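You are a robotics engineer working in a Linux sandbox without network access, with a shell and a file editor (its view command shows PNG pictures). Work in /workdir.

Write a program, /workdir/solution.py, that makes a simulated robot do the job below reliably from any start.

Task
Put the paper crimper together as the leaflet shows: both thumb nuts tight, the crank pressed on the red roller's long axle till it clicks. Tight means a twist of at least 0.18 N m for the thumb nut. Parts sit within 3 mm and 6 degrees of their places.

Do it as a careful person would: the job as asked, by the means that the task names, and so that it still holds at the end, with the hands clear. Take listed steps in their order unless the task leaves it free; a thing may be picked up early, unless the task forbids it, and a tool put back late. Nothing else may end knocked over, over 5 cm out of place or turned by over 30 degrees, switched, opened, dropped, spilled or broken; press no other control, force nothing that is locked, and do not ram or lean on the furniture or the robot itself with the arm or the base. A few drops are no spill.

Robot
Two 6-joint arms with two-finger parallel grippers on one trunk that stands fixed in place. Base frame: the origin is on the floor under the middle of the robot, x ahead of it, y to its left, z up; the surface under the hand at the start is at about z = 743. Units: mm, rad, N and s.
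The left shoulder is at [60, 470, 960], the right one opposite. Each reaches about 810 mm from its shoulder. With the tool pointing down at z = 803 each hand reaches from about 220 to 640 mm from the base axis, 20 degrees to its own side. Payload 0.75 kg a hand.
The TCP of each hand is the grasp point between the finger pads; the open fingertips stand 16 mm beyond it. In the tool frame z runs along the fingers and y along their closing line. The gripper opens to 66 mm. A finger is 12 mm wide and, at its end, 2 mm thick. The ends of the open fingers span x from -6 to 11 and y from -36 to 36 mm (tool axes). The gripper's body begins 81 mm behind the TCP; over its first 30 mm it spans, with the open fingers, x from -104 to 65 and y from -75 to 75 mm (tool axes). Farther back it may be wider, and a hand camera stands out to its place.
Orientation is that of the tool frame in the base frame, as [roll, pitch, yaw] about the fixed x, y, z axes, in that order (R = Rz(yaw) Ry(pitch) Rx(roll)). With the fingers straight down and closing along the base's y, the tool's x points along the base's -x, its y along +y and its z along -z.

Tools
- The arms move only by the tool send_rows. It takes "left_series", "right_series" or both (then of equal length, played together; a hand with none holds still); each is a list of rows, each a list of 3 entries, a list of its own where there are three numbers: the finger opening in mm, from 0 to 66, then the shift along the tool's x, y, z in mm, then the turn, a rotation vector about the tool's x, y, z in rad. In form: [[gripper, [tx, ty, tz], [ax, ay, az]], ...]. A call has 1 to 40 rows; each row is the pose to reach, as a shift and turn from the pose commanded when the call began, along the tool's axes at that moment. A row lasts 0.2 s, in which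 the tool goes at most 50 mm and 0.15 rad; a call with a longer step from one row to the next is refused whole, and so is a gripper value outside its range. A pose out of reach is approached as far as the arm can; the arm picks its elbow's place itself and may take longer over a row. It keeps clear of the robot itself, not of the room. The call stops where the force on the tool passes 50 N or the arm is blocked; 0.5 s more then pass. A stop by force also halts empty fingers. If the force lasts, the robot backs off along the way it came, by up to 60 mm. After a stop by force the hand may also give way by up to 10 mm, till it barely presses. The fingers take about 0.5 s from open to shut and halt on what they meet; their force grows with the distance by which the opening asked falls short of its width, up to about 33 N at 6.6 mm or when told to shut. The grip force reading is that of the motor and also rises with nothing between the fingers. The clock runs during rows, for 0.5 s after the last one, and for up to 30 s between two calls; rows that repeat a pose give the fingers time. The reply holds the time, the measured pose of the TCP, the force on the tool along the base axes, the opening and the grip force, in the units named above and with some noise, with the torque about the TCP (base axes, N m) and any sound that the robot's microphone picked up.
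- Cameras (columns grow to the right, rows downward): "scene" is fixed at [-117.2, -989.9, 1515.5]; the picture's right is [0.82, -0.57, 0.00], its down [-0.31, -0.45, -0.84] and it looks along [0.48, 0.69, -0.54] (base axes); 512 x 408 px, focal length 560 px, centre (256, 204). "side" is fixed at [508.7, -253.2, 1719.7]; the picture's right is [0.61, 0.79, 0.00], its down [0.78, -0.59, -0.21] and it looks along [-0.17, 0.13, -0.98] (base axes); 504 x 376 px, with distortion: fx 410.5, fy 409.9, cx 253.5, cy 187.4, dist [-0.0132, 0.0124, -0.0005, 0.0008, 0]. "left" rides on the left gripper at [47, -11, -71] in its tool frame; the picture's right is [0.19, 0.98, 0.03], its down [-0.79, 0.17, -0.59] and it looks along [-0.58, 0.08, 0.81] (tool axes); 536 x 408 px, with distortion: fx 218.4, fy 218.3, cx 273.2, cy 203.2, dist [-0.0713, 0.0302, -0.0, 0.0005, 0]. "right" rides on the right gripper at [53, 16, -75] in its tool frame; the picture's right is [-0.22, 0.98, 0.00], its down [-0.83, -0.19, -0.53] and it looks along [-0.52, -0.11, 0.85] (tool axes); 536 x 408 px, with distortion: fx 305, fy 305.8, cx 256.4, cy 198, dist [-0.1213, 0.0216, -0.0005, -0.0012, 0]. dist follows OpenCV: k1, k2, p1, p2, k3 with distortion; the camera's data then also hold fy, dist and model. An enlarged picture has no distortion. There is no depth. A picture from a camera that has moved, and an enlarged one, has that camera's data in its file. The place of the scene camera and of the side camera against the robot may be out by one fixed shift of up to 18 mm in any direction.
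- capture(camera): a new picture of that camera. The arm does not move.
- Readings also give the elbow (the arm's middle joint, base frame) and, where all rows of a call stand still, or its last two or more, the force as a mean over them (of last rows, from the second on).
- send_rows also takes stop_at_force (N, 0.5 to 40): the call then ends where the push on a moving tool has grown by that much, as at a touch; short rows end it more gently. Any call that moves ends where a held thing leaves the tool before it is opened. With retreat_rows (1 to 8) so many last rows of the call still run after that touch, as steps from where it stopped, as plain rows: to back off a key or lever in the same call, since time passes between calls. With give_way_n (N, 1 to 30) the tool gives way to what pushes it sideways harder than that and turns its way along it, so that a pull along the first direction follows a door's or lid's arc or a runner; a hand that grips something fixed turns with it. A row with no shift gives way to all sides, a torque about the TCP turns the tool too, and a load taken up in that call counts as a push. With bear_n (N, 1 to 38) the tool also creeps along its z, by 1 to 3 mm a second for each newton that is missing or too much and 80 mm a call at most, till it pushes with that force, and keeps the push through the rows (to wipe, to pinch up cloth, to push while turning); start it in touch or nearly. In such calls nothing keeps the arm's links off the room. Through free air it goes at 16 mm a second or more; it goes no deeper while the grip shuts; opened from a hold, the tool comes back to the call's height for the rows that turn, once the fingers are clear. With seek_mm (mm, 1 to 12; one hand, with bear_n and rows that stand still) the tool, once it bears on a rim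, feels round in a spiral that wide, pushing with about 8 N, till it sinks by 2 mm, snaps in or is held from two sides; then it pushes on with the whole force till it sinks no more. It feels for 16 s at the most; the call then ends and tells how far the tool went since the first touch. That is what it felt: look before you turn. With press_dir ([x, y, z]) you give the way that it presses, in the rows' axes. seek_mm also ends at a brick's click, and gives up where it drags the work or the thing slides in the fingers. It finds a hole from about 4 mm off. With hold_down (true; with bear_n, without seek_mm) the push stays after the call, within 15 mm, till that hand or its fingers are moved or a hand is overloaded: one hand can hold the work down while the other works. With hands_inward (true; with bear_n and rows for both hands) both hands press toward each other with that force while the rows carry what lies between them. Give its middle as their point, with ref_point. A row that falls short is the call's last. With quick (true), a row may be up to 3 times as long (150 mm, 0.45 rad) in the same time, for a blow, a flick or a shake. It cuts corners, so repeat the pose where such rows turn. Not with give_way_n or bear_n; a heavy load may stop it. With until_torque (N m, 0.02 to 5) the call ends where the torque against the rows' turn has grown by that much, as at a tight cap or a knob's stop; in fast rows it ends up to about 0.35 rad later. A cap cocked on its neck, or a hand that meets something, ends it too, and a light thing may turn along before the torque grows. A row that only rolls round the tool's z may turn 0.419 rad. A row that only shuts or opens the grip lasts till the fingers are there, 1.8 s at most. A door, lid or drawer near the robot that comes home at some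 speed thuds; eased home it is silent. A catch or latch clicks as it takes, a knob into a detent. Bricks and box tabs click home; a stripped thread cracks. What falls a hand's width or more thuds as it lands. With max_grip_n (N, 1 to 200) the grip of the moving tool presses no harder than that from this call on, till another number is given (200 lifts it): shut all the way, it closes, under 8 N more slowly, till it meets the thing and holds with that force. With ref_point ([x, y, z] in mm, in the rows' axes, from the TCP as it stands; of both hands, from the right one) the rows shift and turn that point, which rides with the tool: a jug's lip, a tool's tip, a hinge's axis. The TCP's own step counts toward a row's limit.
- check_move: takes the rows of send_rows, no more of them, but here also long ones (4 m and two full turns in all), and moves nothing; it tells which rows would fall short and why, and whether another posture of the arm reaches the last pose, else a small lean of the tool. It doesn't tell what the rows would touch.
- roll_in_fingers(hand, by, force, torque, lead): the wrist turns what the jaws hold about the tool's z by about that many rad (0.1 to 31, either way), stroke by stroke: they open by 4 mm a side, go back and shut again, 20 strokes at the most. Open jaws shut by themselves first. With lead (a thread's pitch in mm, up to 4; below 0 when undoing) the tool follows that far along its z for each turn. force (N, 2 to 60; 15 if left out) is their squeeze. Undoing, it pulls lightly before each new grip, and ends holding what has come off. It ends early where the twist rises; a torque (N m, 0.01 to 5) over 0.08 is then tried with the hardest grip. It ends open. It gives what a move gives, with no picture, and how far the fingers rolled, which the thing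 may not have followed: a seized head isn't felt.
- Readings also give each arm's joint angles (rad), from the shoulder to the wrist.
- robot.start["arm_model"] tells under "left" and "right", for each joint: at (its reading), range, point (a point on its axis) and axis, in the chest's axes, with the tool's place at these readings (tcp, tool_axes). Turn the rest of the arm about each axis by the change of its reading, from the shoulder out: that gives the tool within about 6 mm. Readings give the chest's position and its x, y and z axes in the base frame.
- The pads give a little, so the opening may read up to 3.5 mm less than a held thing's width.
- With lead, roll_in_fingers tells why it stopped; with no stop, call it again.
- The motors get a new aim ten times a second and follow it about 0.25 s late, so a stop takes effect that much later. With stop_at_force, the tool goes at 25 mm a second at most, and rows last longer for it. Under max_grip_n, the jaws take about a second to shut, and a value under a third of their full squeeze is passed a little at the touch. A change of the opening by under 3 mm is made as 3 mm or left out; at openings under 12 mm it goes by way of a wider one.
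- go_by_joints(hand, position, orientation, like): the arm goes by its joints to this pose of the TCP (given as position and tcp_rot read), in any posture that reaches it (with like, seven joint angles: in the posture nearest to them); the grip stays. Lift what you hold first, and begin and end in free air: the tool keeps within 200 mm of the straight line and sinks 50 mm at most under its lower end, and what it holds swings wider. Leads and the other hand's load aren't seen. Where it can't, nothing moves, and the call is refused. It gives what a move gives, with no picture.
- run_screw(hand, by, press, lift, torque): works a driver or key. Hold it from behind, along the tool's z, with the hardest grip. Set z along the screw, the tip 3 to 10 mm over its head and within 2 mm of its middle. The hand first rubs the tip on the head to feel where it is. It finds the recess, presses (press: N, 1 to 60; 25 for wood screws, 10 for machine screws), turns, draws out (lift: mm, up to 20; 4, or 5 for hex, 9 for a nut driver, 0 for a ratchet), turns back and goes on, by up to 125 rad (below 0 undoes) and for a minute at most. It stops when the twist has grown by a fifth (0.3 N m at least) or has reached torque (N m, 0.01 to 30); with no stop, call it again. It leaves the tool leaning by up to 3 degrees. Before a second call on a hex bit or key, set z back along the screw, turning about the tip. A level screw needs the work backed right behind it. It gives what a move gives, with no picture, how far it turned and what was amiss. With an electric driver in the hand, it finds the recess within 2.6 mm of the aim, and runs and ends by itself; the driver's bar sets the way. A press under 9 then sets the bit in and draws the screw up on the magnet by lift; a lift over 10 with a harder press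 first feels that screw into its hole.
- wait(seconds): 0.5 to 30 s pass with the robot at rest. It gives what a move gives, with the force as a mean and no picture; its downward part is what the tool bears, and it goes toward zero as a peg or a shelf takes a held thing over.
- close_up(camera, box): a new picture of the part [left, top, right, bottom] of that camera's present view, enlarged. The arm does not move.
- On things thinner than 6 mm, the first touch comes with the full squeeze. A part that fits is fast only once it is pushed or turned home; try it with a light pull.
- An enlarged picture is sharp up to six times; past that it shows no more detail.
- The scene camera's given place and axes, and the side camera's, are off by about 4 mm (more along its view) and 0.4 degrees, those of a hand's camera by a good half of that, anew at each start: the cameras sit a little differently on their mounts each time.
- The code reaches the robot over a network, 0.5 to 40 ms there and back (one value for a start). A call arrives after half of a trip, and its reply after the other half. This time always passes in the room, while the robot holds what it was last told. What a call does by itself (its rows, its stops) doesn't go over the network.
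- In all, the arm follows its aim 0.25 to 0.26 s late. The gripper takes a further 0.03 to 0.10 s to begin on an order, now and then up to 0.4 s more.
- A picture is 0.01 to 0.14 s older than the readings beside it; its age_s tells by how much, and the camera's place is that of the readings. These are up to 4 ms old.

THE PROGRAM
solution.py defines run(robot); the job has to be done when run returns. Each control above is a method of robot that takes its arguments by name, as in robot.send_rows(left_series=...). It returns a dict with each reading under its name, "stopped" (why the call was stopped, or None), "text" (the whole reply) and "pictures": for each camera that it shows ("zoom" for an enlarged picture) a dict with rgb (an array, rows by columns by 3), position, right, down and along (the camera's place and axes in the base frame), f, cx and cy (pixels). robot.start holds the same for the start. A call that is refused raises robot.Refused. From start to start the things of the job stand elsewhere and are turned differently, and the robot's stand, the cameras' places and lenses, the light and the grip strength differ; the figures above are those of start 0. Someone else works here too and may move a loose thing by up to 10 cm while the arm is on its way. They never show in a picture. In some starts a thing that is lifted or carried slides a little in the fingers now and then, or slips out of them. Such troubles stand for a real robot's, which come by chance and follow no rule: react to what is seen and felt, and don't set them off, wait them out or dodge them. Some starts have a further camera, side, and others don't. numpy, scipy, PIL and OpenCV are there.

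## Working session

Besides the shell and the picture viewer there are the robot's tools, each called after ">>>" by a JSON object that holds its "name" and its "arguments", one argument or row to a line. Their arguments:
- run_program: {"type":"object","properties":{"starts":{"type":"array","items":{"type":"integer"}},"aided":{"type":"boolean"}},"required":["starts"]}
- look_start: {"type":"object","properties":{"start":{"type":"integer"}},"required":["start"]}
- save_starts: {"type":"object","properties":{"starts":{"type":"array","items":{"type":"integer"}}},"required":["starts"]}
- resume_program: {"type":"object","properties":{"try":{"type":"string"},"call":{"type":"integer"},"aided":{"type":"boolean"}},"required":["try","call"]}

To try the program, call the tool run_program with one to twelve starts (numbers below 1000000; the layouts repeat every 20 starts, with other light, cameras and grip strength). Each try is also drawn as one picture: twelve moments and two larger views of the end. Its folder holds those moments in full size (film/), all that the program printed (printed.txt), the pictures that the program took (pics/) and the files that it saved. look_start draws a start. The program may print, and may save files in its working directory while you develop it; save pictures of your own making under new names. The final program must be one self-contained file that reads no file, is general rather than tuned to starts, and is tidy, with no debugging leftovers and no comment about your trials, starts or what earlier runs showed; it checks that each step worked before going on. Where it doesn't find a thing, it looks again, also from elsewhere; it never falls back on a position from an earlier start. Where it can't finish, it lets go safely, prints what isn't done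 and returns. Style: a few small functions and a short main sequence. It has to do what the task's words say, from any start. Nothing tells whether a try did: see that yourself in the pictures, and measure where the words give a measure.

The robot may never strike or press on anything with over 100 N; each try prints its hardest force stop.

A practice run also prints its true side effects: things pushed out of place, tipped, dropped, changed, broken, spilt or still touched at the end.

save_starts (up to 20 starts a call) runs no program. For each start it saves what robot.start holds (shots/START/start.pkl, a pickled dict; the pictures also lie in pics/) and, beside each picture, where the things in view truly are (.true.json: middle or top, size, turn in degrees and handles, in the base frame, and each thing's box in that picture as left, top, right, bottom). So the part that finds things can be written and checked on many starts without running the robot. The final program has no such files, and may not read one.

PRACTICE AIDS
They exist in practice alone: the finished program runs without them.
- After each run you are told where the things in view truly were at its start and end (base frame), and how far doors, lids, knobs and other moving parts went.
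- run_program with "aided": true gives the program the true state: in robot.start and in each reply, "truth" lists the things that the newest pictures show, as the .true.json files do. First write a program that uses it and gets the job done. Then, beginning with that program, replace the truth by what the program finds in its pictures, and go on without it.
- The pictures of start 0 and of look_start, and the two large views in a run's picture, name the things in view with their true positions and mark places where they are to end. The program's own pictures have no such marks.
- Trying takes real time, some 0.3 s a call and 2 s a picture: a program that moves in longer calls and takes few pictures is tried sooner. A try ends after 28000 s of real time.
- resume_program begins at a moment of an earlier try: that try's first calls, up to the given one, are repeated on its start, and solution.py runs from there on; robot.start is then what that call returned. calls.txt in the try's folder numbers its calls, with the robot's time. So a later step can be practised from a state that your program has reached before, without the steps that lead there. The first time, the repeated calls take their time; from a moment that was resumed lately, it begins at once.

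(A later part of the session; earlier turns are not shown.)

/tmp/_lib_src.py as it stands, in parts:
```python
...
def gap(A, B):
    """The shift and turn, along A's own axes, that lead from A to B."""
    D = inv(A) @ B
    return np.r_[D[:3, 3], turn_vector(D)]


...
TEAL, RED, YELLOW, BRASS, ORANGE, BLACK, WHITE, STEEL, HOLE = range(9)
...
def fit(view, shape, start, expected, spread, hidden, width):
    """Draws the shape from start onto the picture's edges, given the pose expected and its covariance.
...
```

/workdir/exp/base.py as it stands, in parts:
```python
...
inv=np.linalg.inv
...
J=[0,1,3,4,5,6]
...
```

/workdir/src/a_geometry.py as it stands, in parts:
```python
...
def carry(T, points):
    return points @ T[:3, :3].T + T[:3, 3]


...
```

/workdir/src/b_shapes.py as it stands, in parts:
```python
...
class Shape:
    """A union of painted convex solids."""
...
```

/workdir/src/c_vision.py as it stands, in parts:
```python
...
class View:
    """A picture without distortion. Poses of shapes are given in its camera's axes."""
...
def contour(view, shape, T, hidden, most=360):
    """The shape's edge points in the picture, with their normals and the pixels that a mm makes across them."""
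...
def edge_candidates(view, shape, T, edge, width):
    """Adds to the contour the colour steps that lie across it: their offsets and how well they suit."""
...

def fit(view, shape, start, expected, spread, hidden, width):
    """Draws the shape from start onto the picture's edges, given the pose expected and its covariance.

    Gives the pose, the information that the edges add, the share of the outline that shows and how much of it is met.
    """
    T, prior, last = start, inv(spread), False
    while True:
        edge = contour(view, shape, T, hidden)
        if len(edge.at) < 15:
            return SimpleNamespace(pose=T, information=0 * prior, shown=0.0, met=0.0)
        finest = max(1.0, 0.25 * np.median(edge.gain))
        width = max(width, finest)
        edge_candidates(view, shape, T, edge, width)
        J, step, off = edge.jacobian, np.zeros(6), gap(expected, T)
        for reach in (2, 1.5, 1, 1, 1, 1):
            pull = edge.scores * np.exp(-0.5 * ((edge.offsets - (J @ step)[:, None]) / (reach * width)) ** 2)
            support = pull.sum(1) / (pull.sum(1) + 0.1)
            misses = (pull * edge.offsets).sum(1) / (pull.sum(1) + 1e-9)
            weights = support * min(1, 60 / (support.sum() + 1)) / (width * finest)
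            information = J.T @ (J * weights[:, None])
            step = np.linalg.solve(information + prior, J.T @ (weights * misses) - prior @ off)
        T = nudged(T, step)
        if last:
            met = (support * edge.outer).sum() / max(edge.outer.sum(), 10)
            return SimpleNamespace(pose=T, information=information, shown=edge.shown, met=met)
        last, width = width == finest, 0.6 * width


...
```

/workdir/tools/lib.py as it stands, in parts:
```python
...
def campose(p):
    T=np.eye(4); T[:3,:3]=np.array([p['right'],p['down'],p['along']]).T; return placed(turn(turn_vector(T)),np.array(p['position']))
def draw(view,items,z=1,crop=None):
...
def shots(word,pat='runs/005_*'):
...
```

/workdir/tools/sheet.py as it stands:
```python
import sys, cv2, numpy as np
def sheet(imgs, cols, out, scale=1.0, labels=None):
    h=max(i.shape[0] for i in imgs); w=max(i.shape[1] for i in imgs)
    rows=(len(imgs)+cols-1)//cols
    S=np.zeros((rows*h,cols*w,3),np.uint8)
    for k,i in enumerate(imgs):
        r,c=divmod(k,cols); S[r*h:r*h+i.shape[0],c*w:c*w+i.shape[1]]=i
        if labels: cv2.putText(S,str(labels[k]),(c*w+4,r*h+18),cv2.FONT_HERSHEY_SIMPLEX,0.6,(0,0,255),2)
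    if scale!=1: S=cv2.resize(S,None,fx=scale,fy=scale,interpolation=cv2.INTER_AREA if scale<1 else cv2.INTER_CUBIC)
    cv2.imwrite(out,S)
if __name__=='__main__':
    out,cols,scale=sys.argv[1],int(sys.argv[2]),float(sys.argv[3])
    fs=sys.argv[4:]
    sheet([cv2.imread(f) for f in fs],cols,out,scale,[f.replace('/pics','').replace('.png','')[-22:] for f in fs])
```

View /workdir/start0/pics/000_scene.png

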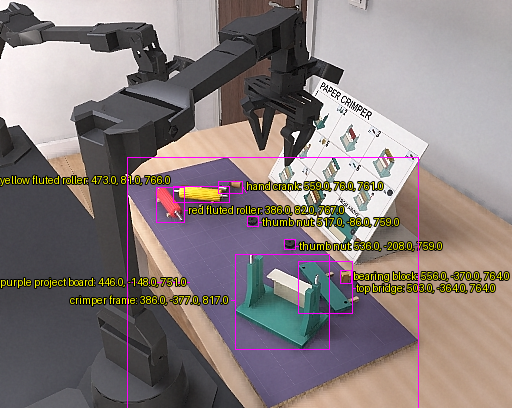

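```bash
cd /workdir && ls view pics | head -80; ls shots/3 shots/3/pics; cat shots/3/pics/*left*.true.json | head -c 3000
```

```text
pics:

view:
a.png
b.png
shots/3:
pics
start.pkl

shots/3/pics:
000_left.json
000_left.png
000_left.true.json
000_right.json
000_right.png
000_right.true.json
000_scene.json
000_scene.png
000_scene.true.json
000_side.json
000_side.png
000_side.true.json
{"time_s": 0.0, "things": [{"name": "crimper frame", "centre": [362.0, 81.0, 804.0], "size": [151.0, 94.0, 127.0], "yaw": 104.0, "tilt": 0, "foot_top_z": [741.0, 867.0], "box": [126, 49, 259, 139]}, {"name": "red fluted roller", "centre": [303.0, 250.0, 755.0], "size": [28.0, 28.0, 159.0], "yaw": 21.0, "tilt": 90, "foot_top_z": [741.0, 769.0], "box": [270, 86, 375, 118]}, {"name": "yellow fluted roller", "centre": [383.0, 280.0, 755.0], "size": [28.0, 28.0, 140.0], "yaw": 14.0, "tilt": 90, "foot_top_z": [741.0, 769.0], "box": [274, 139, 358, 168]}, {"name": "bearing block", "centre": [516.0, -163.0, 752.0], "size": [18.0, 17.0, 23.0], "yaw": 123.0, "tilt": 0, "foot_top_z": [741.0, 764.0], "box": [47, 117, 65, 131]}, {"name": "bearing block", "centre": [454.0, -239.0, 752.0], "size": [18.0, 17.0, 23.0], "yaw": -59.0, "tilt": 0, "foot_top_z": [741.0, 764.0], "box": [9, 69, 30, 84]}, {"name": "top bridge", "centre": [593.0, -142.0, 752.0], "size": [147.0, 38.0, 8.0], "yaw": 91.0, "tilt": 0, "foot_top_z": [748.0, 756.0]}, {"name": "thumb nut", "centre": [369.0, -182.0, 747.0], "size": [24.0, 24.0, 13.0], "yaw": 125.0, "tilt": 0, "foot_top_z": [741.0, 754.0], "box": [42, 25, 62, 46]}, {"name": "thumb nut", "centre": [490.0, -243.0, 747.0], "size": [24.0, 24.0, 13.0], "yaw": 105.0, "tilt": 0, "foot_top_z": [741.0, 754.0], "box": [13, 87, 30, 104]}, {"name": "hand crank", "centre": [487.0, 311.0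, 749.0], "size": [49.0, 17.0, 47.0], "yaw": -148.0, "tilt": 90, "foot_top_z": [741.0, 758.0], "box": [292, 194, 316, 220]}, {"name": "purple project board", "centre": [440.0, 62.0, 740.0], "size": [790.0, 310.0, 16.0], "yaw": -75.0, "tilt": 0, "foot_top_z": [732.0, 748.0], "box": [-17, -2, 451, 230]}]}
```

```bash
cd /workdir && export OMP_NUM_THREADS=1 && python3 - <<'E'
import sys; sys.path+=['tools']
from lib import *
S=pickle.load(open('shots/3/start.pkl','rb'))
for k,v in S['arm_model']['left'].items(): print(k,v)
print({k:v for k,v in S['pictures']['left'].items() if k!='rgb'})
print([k for k in S])
ims=[];lab=[]
for a in list(shots('full'))[::17][:6]:
    ims.append(a['pic']['rgb'][...,::-1].copy()); lab.append(f"{a['n']}{a['cam']}")
sheet(ims,3,'view/a.png',1,lab)
E
```

```text
at [0.86446, 0.04503, 0.00017, 1.40412, 0.00157, 1.7085, 0.86237]
range [[-3.05433, 3.05433], [-1.81514, 1.22173], [0.0, 0.0], [0.03491, 3.10669], [-3.05433, 3.05433], [-1.8326, 2.19911], [-3.05433, 3.05433]]
point [[60.0, 470.0, -48.0], [60.0, 470.0, 0.0], [60.0, 470.0, 0.0], [107.4, 414.5, 297.0], [236.2, 263.4, 321.3], [300.6, 187.9, 333.4], [299.4, 189.1, 228.7]]
axis [[0.0, 0.0, -1.0], [0.7608, 0.649, 0.0], [0.0, 0.0, 0.0], [0.7608, 0.649, 0.0], [-0.6442, 0.7552, -0.1213], [0.7609, 0.6489, -0.0015], [0.0116, -0.0113, 0.9999]]
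slides [False, False, False, False, False, False, False]
tcp [298.4, 190.2, 133.7]
tool_axes [[-0.9999, 0.0015, 0.0108], [0.0016, 0.9999, 0.0113], [-0.0108, 0.0113, -0.9999]]
{'position': array([ 250.1,  171.9, 1170. ]), 'right': array([-0.35,  0.93, -0.01]), 'down': array([0.76, 0.3 , 0.58]), 'along': array([ 0.55,  0.2 , -0.81]), 'f': 272.7, 'cx': 274.6, 'cy': 203.2, 'fy': 272.9, 'dist': array([-0.13,  0.02,  0.  ,  0.  ,  0.  ]), 'model': 'radial', 'age_s': 0.034}
['stopped', 'text', 'time_s', 'left_position', 'left_tcp_rot', 'left_force', 'left_moment', 'left_gripper_width', 'left_grip_force', 'left_joint angles', 'left_elbow', 'right_position', 'right_tcp_rot', 'right_force', 'right_moment', 'right_gripper_width', 'right_grip_force', 'right_joint angles', 'right_elbow', 'chest position', 'chest axes', 'pictures', 'arm_model']
```

View /workdir/view/a.png

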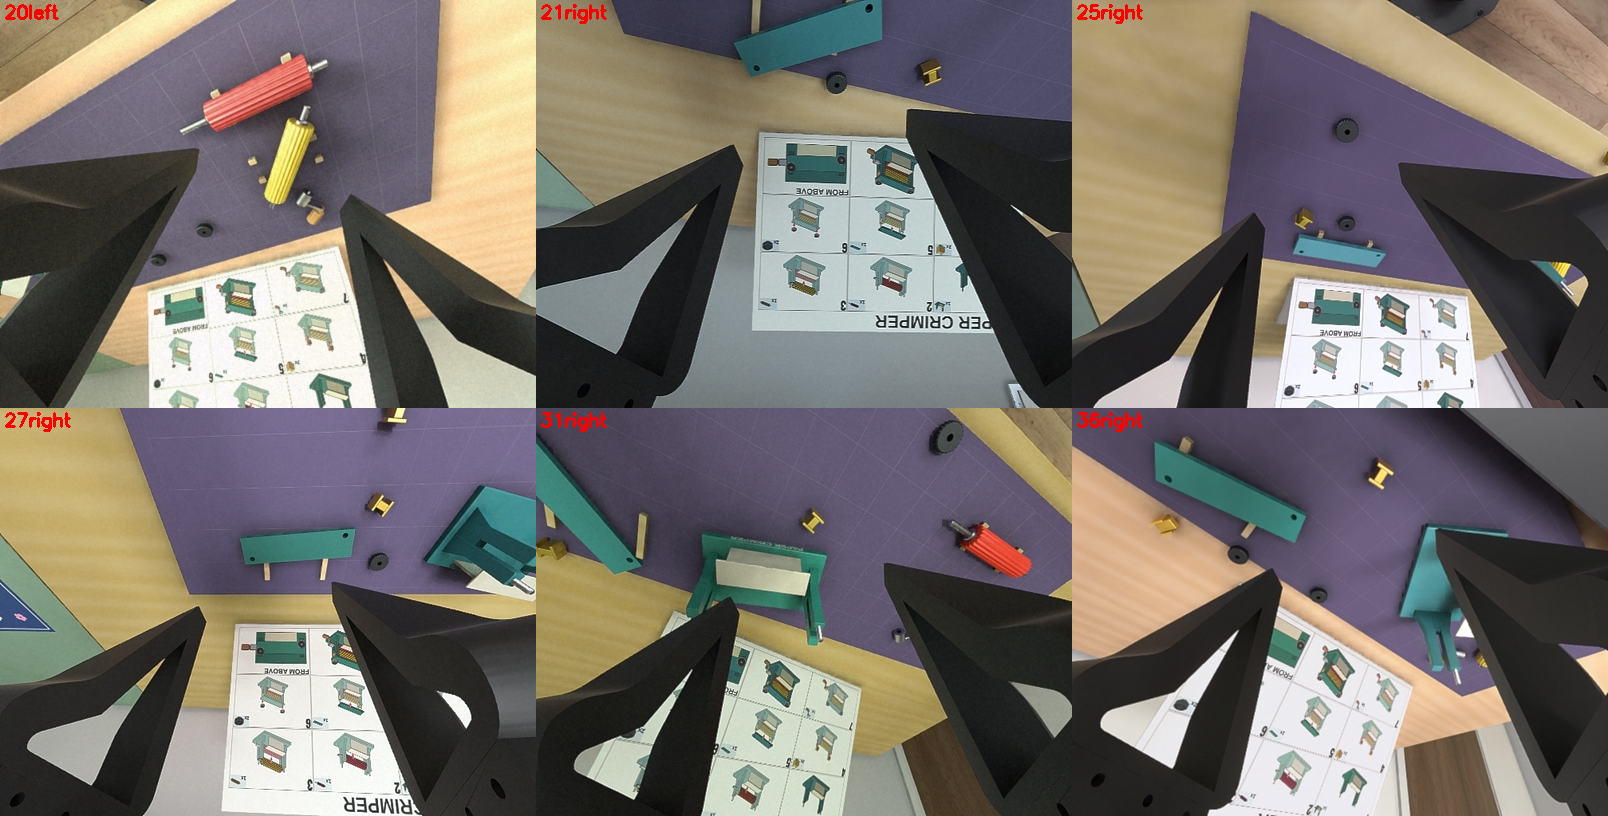

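```bash
cd /workdir && export OMP_NUM_THREADS=1 && cat > tools/shapecal.py <<'E'
from lib import *
from scipy.spatial import cKDTree
nohide=lambda P: np.zeros(len(P),bool)
def calibrate(make,par,items,rounds=4,sig=1.0,free=None,width0=3,verbose=True):
    """items: dict(view,T,expected,spread,hidden)"""
    names=free or list(par); par=dict(par); p0=dict(par)
    for it in range(rounds):
        M=make(par); Ms=[make({**par,n:par[n]+.05}) for n in names]
        A=np.eye(len(names))/sig**2; b=np.array([p0[n]-par[n] for n in names])/sig**2; mets=[];rms=[]
        for a in items:
            v=a['view']; hid=a.get('hidden',nohide)
            f=fit(v,M,a['T'],a['expected'],a['spread'],hid,width0 if it==0 else 3); a['T']=T=f.pose; a['met']=f.met; mets.append(f.met)
            if f.met<0.35: continue
            e=contour(v,M,T,hid,1500); w=max(1.0,.25*np.median(e.gain))*(2.5 if it==0 else 1.5 if it==1 else 1)
            edge_candidates(v,M,T,e,w)
            pull=e.scores*np.exp(-.5*(e.offsets/w)**2); sup=pull.sum(1)/(pull.sum(1)+.1); r=(pull*e.offsets).sum(1)/(pull.sum(1)+1e-9)
            a['edge']=(e,r,sup)
            S=np.zeros((len(r),len(names)))
            for k,Mk in enumerate(Ms):
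                g=contour(v,Mk,T,nohide,5000); px=np.median(e.gain)
                _,idx=cKDTree(np.c_[g.at,g.normal*px*20]).query(np.c_[e.at,e.normal*px*20],k=3)
                d=((g.at[idx]-e.at[:,None])*g.normal[idx]).sum(2); d=d[np.arange(len(d)),np.abs(d).argmin(1)]
                S[:,k]=np.where(np.abs(d)<.12*e.gain,d,0)/.05
            W=sup*min(1,60/(sup.sum()+1))/w**2; J=e.jacobian; pr=inv(a['spread'])
            Hpp=J.T@(J*W[:,None])+pr; Hps=J.T@(S*W[:,None]); gp=J.T@(W*r)-pr@gap(a['expected'],T)
            A+=S.T@(S*W[:,None])-Hps.T@np.linalg.solve(Hpp,Hps); b+=S.T@(W*r)-Hps.T@np.linalg.solve(Hpp,gp)
            rms.append(np.sqrt((sup*(r/e.gain)**2).sum()/sup.sum()))
        d=np.linalg.solve(A,b)
        for n,x in zip(names,d): par[n]+=x
        if verbose: print(it,'met',np.percentile(mets,[10,50,90]),'rms mm',round(np.median(rms),3))
    sd=np.sqrt(np.diag(inv(A)))
    print(' '.join(f'{n}={par[n]:.2f}±{s:.2f}' for n,s in zip(names,sd)))
    return par
E
cat > exp/t8.py <<'E'
import sys; sys.path+=['tools']
from shapecal import *
from scipy.spatial.transform import Rotation as Rot
def make(p,w=66):
    return Shape([(BLACK,np.array([(x*a,s*(w/2+y),z) for x in(-1,1) for a,y,z in((p['a0'],p['c0'],16),(p['a0o'],p['b0'],16),(p['a1'],p['c1'],-24),(p['a1o'],p['b1'],-24))])) for s in(-1,1)],1.0)
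par=dict(a0=6,a0o=6,c0=0,b0=2.5,a1=20,a1o=20,c1=2,b1=19)
items=[];seen={}
for a in shots('full'):
    k=(a['n'],a['cam']); seen[k]=seen.get(k,0)+1
    if seen[k]>2: continue
    v=View(a['pic']); C=campose(a['pic'])
    Tt=np.eye(4); Tt[:3,:3]=Rot.from_euler('xyz',a['read'][a['cam']+'_tcp_rot']).as_matrix(); Tt[:3,3]=a['read'][a['cam']+'_position']; Xm=inv(Tt)@C
    items.append(dict(view=v,T=inv(Xm),expected=inv(Xm),spread=np.diag([4]*3+[.005**2]*3),hidden=lambda P,Xm=Xm: carry(Xm,P)[:,2]<-23,k=k))
par=calibrate(make,par,items,6,3,width0=8)
for a in items: print(a['k'],round(a['met'],2),gap(a['expected'],a['T'])*[1,1,1,57,57,57])
M=make(par)
sheet([draw(a['view'],[(M,a['T'])],2,500) for a in items[::8]],3,'view/a.png',1,[str(a['k']) for a in items[::8]])
E
python3 exp/t8.py
```

```text
0 met [0.38 0.41 0.44] rms mm 0.664
1 met [0.48 0.54 0.73] rms mm 0.303
2 met [0.52 0.57 0.8 ] rms mm 0.214
3 met [0.57 0.84 0.88] rms mm 0.134
4 met [0.57 0.71 0.88] rms mm 0.122
5 met [0.57 0.64 0.89] rms mm 0.083
a0=4.29±0.10 a0o=6.19±0.12 c0=0.58±0.07 b0=1.20±0.16 a1=17.17±0.15 a1o=14.52±0.08 c1=3.85±0.12 b1=17.98±0.18
(20, 'left') 0.89 [ 3.7   1.18 -0.3  -0.18  0.1   0.06]
(20, 'left') 0.89 [ 3.77  1.35 -0.84 -0.19  0.08  0.06]
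(20, 'right') 0.56 [ 5.27 -1.38  1.28  0.25 -0.16 -0.24]
(20, 'right') 0.71 [ 5.16 -1.06  1.15  0.21 -0.15 -0.15]
(21, 'left') 0.88 [ 3.68 -0.27 -0.29 -0.22 -0.03  0.28]
(21, 'left') 0.8 [ 3.99 -0.22 -0.28 -0.25 -0.05  0.32]
(21, 'right') 0.66 [ 3.32 -1.82  1.02  0.07  0.22 -0.02]
(21, 'right') 0.59 [ 3.58 -1.61  1.19  0.1   0.17 -0.06]
(22, 'left') 0.88 [-0.14  0.44 -0.76 -0.07 -0.    0.01]
(22, 'left') 0.88 [-0.17  0.67 -1.05 -0.16  0.01  0.13]
(22, 'right') 0.9 [ 1.41 -0.04  0.72  0.09 -0.11 -0.12]
(22, 'right') 0.89 [ 1.55  0.09  0.72  0.15 -0.17 -0.19]
(25, 'left') 0.58 [ 2.29  3.61  2.03 -0.17  0.06  0.15]
(25, 'left') 0.6 [ 2.48  3.77  1.84 -0.18  0.01  0.12]
(25, 'right') 0.57 [ 1.12  1.75  1.66  0.18  0.   -0.25]
(25, 'right') 0.58 [ 1.08  1.93  1.59  0.2   0.04 -0.24]
(26, 'left') 0.89 [ 4.51  0.74 -1.38 -0.11  0.16  0.06]
(26, 'left') 0.89 [ 4.48  0.87 -1.55 -0.07  0.11  0.04]
(26, 'right') 0.58 [-1.07 -2.8   6.79  0.07 -0.06 -0.13]
(26, 'right') 0.61 [-0.87 -3.23  6.46  0.07  0.   -0.09]
(27, 'left') 0.58 [ 1.49  3.5   2.69 -0.35  0.01  0.3 ]
(27, 'left') 0.59 [ 1.78  3.35  2.75 -0.32  0.06  0.25]
(27, 'right') 0.68 [ 4.28 -0.27  1.04  0.11  0.01 -0.08]
(27, 'right') 0.72 [ 3.83  0.04  0.84  0.17 -0.04 -0.19]
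(30, 'left') 0.87 [ 4.59 -1.25  0.    0.08  0.29 -0.02]
(30, 'left') 0.88 [ 4.32 -1.3   0.12  0.08  0.28 -0.01]
(30, 'right') 0.58 [ 5.14 -0.    3.8   0.04  0.26 -0.22]
(30, 'right') 0.58 [ 5.15 -0.16  4.05  0.06  0.28 -0.2 ]
(31, 'left') 0.59 [ 2.63 -0.16  1.36 -0.16 -0.01  0.24]
(31, 'left') 0.59 [ 2.83 -0.3   1.37 -0.2  -0.05  0.33]
(31, 'right') 0.61 [ 3.21 -0.7   1.62  0.17 -0.06 -0.01]
(31, 'right') 0.6 [ 3.35 -0.63  1.72  0.14 -0.02 -0.01]
(34, 'left') 0.88 [ 2.57 -0.74 -1.94 -0.17  0.13  0.02]
(34, 'left') 0.87 [ 2.6  -0.61 -1.83 -0.12  0.14  0.05]
(34, 'right') 0.6 [-0.55 -0.54  5.49  0.1  -0.07 -0.12]
(34, 'right') 0.6 [-0.31 -0.98  5.65  0.08 -0.05 -0.12]
(36, 'left') 0.86 [ 3.59  1.83 -2.36 -0.34 -0.03  0.31]
(36, 'left') 0.81 [ 3.66  2.09 -2.18 -0.36  0.02  0.29]
(36, 'right') 0.56 [ 4.61 -1.82  3.16  0.25  0.03 -0.28]
(36, 'right') 0.57 [ 4.74 -1.47  3.5   0.29  0.   -0.29]
(37, 'left') 0.88 [ 5.49  0.49 -2.53 -0.03  0.05  0.  ]
(37, 'left') 0.88 [ 5.62  0.73 -2.3  -0.08  0.11  0.02]
(37, 'right') 0.83 [ 3.9   0.56 -0.34  0.18 -0.08 -0.05]
(37, 'right') 0.87 [ 4.53  0.31 -0.81  0.16 -0.02 -0.06]
(38, 'left') 0.58 [ 1.59  2.44  1.92 -0.08  0.07  0.02]
(38, 'left') 0.58 [ 1.57  2.44  2.55 -0.08  0.03  0.03]
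(38, 'right') 0.57 [ 4.15  0.67  1.88  0.23  0.17 -0.16]
(38, 'right') 0.55 [ 4.15  0.79  1.78  0.26  0.25 -0.17]
```

View /workdir/view/a.png

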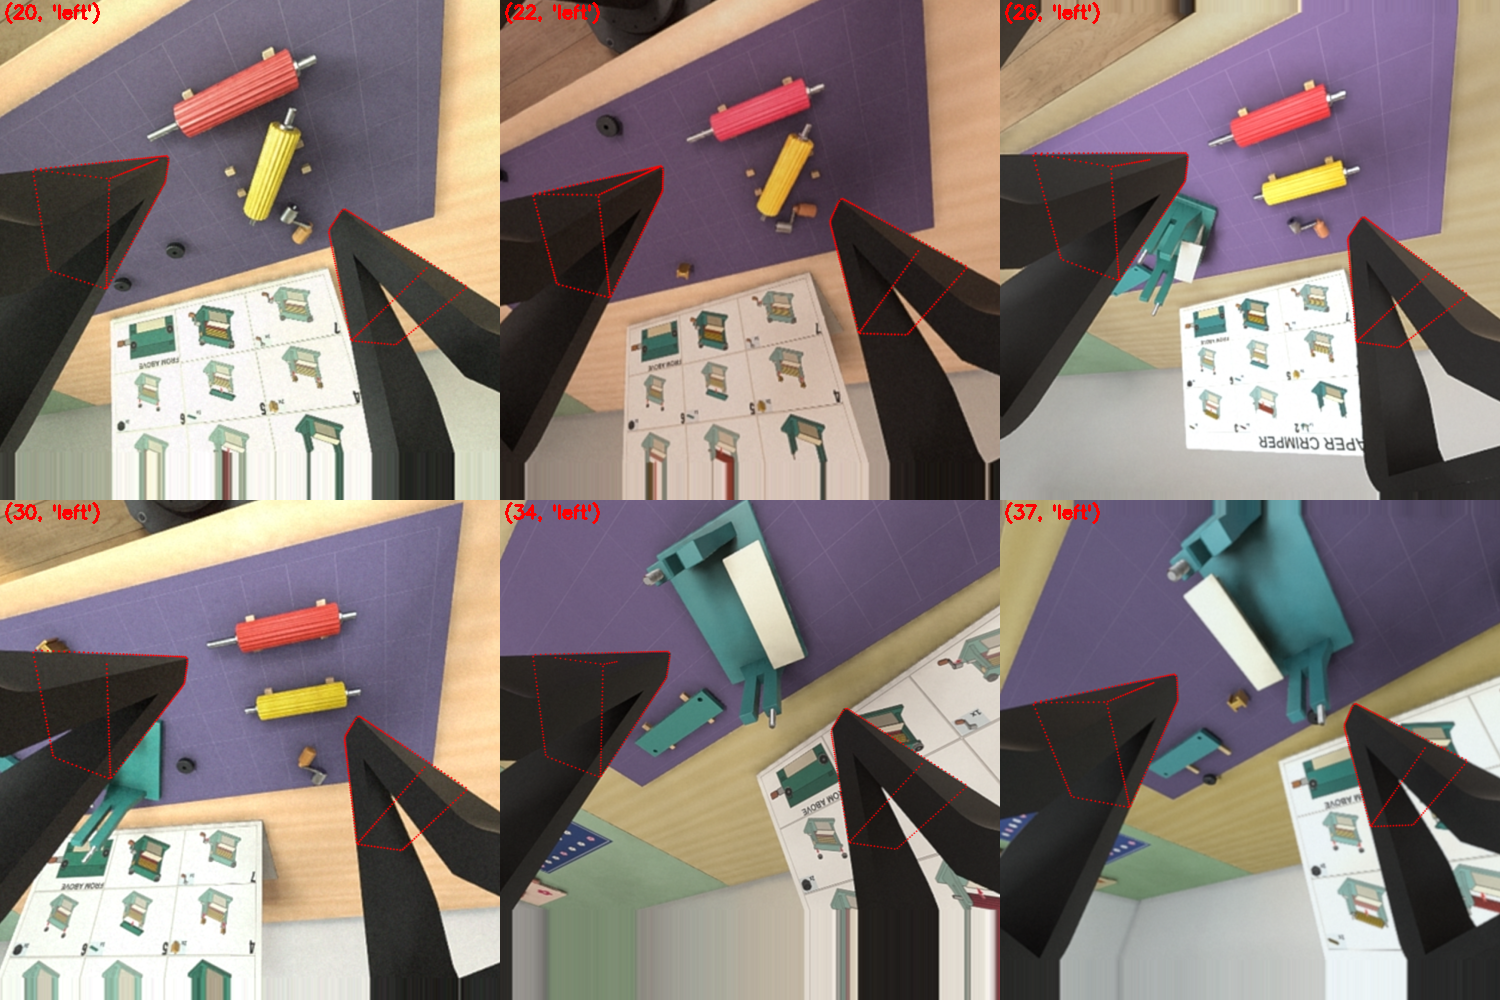

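```bash
cd /workdir && export OMP_NUM_THREADS=1 && cat exp/t5.py | head -30; python3 - <<'E'
import sys; sys.path+=['tools']
from lib import *
from scipy.spatial.transform import Rotation as Rot
np.set_printoptions(precision=4)
ms=set()
for n in range(20):
    S=pickle.load(open(f'shots/{n}/start.pkl','rb'))
    for c in('left','right'):
        p=S['pictures'][c]; ms.add((p.get('model'),p['rgb'].shape, round(p.get('dist',[0])[0],1)))
print(ms)
print(S['left_position'],S['left_tcp_rot'],S['pictures']['left']['right'])
k=0
for a in shots('',pat='runs/005_start20'):
    if a['cam']!='left': continue
    Tt=np.eye(4); Tt[:3,:3]=Rot.from_euler('xyz',a['read'][a['cam']+'_tcp_rot']).as_matrix(); Tt[:3,3]=a['read'][a['cam']+'_position']; Xm=inv(Tt)@campose(a['pic'])
    print(gap(np.eye(4),Xm),a['pic']['f'],a['pic']['cx'],a['pic']['cy']); k+=1
    if k>5: break
print(a['read']['text'])
E
```

```text
from calib import *
from shapes import *
Z=lambda a: rot([0,0,a])
def cands(t):
    n=t['name']; c=np.array(t['centre']); y=np.radians(t['yaw'])
    if 'bearing' in n: return [(Z(y),[0,0,11.75])] if t['tilt']<45 else [(Z(a)@R,[0,0,11.75]) for a in np.arange(0,6.28,.3) for R in(rot([1.571,0,0]),rot([0,1.571,0]))]
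    if 'nut' in n: return [(Z(0),[0,0,6.7])]
    if 'bridge' in n: return [(Z(y),[0,0,3.8])]
    if 'crank' in n: return [(Z(y+k*np.pi/2)@rot([f,0,0]),[24,16.5,0]) for k in range(4) for f in(0,np.pi)]
    return [(Z(a),[9 if 'red' in n else 0,0,0]) for a in np.arange(0,6.28 if 'red' in n else 3.14,.2)]
ims=[]; ALL={}
for word,fn,par,fixed,step in(('bearing',block,BL,['z1','r'],1.2),('nut',nut,NU,['c','rh','R'],1.5),('bridge',bridge,BR,['L'],2.5),('crank',crank,CR,['k2'],1.5),('red',roller,RO,['La'],2.5),('yellow',roller,{**RO,'Lb':72},['La'],2.5)):
    M=Model(fn(**par),step); obs=[]
    for a in shots(word):
        v=View(a['pic']); t=a['t']; mk=darkmask(v) if word!='nut' else None; best=None
        for R,c in cands(t):
            T=inv(v.T)@pose(R,t['centre']-R@c*a['s']); T[:3,3]/=a['s']
            try:
                T=shift_search(v,M,T,120,4,mk); T,q,r=fit(v,M,T,(6,4,3,2),mk,prior=(10,.1))
            except Exception as e: continue
            if best is None or q>best[0]: best=q,T
        if best and best[0]>.6: obs.append(dict(v=v,T=best[1],mask=mk,a=a))
    print(word); M=calibrate(fn,par,fixed,obs,(4,3,3,2,2,1.5,1.5),step,.65)
    obs=[o for o in obs if o['q']>.65]; ALL[word]=[(o['a']['n'],o['a']['cam'],o['T']) for o in obs]
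    print('range ratio',np.median([np.linalg.norm(ap(o['T'],(M.V.min(0)+M.V.max(0))/2))*o['a']['s']/np.linalg.norm(o['v'].T[:3,3]-o['a']['t']['centre']) for o in obs]))
    for o in obs[::len(obs)//4][:4]:
        im=draw(o['v'],[(M,o['T'])],3); u=o['v'].px(ap(o['T'],M.V))*3; c=(u.min(0)+u.max(0))/2; h=int(np.ptp(u,axis=0).max()*1.1)
        ims.append(cv2.resize(cv2.getRectSubPix(im,(h,h),tuple(c)),(330,330),interpolation=cv2.INTER_AREA))
sheet(ims,6,'view/a.png')
{('radial', (408, 536, 3), -0.1)}
[358.9, 213.6, 1062.9] [3.133, -0.012, 3.138] [-0.1925  0.9805  0.0395]
[ 50.8095 -17.1965 -69.5689  -0.5152  -0.401    1.215 ] 346.6 289.7 294.5
[ 50.8095 -17.1965 -69.5689  -0.5152  -0.401    1.215 ] 228.0 263.3 201.7
[ 50.8991 -17.5107 -69.9333  -0.5157  -0.4      1.2159] 369.4 298.2 312.5
[ 50.8143 -17.2327 -69.9451  -0.5168  -0.3999   1.2143] 335.3 291.6 286.5
[ 50.8143 -17.2327 -69.9451  -0.5168  -0.3999   1.2143] 228.0 263.3 201.7
[ 50.8307 -17.3751 -70.0207  -0.5148  -0.4014   1.214 ] 462.1 301.3 380.0
time_s: 12.9
left_position: [461.1, 128.5, 990.7]
left_tcp_rot: [3.117, 0.078, 2.021]
left_force: [9.5, -8.1, 2.3]
left_moment: [-0.03, 0.02, 0.02]
left_gripper_width: 66.0
left_grip_force: 0.0
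left_joint angles: [0.702, 0.564, 0.0, 0.981, 0.01, 1.517, -0.419]
left_elbow: [220.9, 333.9, 1181.9]
right_position: [301.1, -466.7, 1083.1]
right_tcp_rot: [3.14, 0.005, 3.142]
right_force: [4.9, 0.9, 2.6]
right_moment: [-0.04, -0.21, -0.03]
right_gripper_width: 66.0
right_grip_force: 0.1
right_joint angles: [0.012, -0.389, 0.0, 1.885, 0.002, 1.642, 0.012]
right_elbow: [1.0, -470.9, 1259.9]
left joints allow a turn about the tool's z of: [2.618, -3.491]
chest position: [0.1, -0.0, 960.0]
chest axes: [[1.0, 0.0, 0.0], [0.0, 1.0, 0.0], [0.0, 0.0, 1.0]]
```

```bash
cd /workdir && df -h . /tmp | cat; du -sh runs; ls runs/005_start20/pics | head -8; head -8 runs/005_start20/calls.txt | cut -c1-200; ls runs/005_start20/film; cat tools/sheet.py; ls -la runs/005_start20/pics | head -8
```

```text
Filesystem      Size  Used Avail Use% Mounted on
/dev/vda        252G  2.2G   79G   3% /
/dev/vda        252G  2.2G   79G   3% /
595M	runs
000_left.json
000_left.png
000_right.json
000_right.png
000_scene.json
000_scene.png
000_side.json
000_side.png
1 2.5 s send_rows
2 3.7 s send_rows
3 3.7 s capture
4 3.7 s capture
5 3.7 s close_up
6 3.7 s close_up
7 3.7 s close_up
8 3.7 s close_up
00_0s.png
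01_4s.png
02_9s.png
03_9s.png
04_14s.png
05_20s.png
06_26s.png
07_32s.png
08_38s.png
09_38s.png
10_45s.png
11_45s.png
import sys, cv2, numpy as np
def sheet(imgs, cols, out, scale=1.0, labels=None):
    h=max(i.shape[0] for i in imgs); w=max(i.shape[1] for i in imgs)
    rows=(len(imgs)+cols-1)//cols
    S=np.zeros((rows*h,cols*w,3),np.uint8)
    for k,i in enumerate(imgs):
        r,c=divmod(k,cols); S[r*h:r*h+i.shape[0],c*w:c*w+i.shape[1]]=i
        if labels: cv2.putText(S,str(labels[k]),(c*w+4,r*h+18),cv2.FONT_HERSHEY_SIMPLEX,0.6,(0,0,255),2)
    if scale!=1: S=cv2.resize(S,None,fx=scale,fy=scale,interpolation=cv2.INTER_AREA if scale<1 else cv2.INTER_CUBIC)
    cv2.imwrite(out,S)
if __name__=='__main__':
    out,cols,scale=sys.argv[1],int(sys.argv[2]),float(sys.argv[3])
    fs=sys.argv[4:]
    sheet([cv2.imread(f) for f in fs],cols,out,scale,[f.replace('/pics','').replace('.png','')[-22:] for f in fs])
total 12152
drwxr-xr-x 2 agent agent   4096 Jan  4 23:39 .
drwxr-xr-x 4 agent agent   4096 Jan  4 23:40 ..
-rw-r--r-- 1 agent agent    273 Jan  1  1970 000_left.json
-rw-r--r-- 1 agent agent 362940 Jan  1  1970 000_left.png
-rw-r--r-- 1 agent agent    274 Jan  1  1970 000_right.json
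-rw-r--r-- 1 agent agent 244178 Jan  1  1970 000_right.png
-rw-r--r-- 1 agent agent    195 Jan  1  1970 000_scene.json
```

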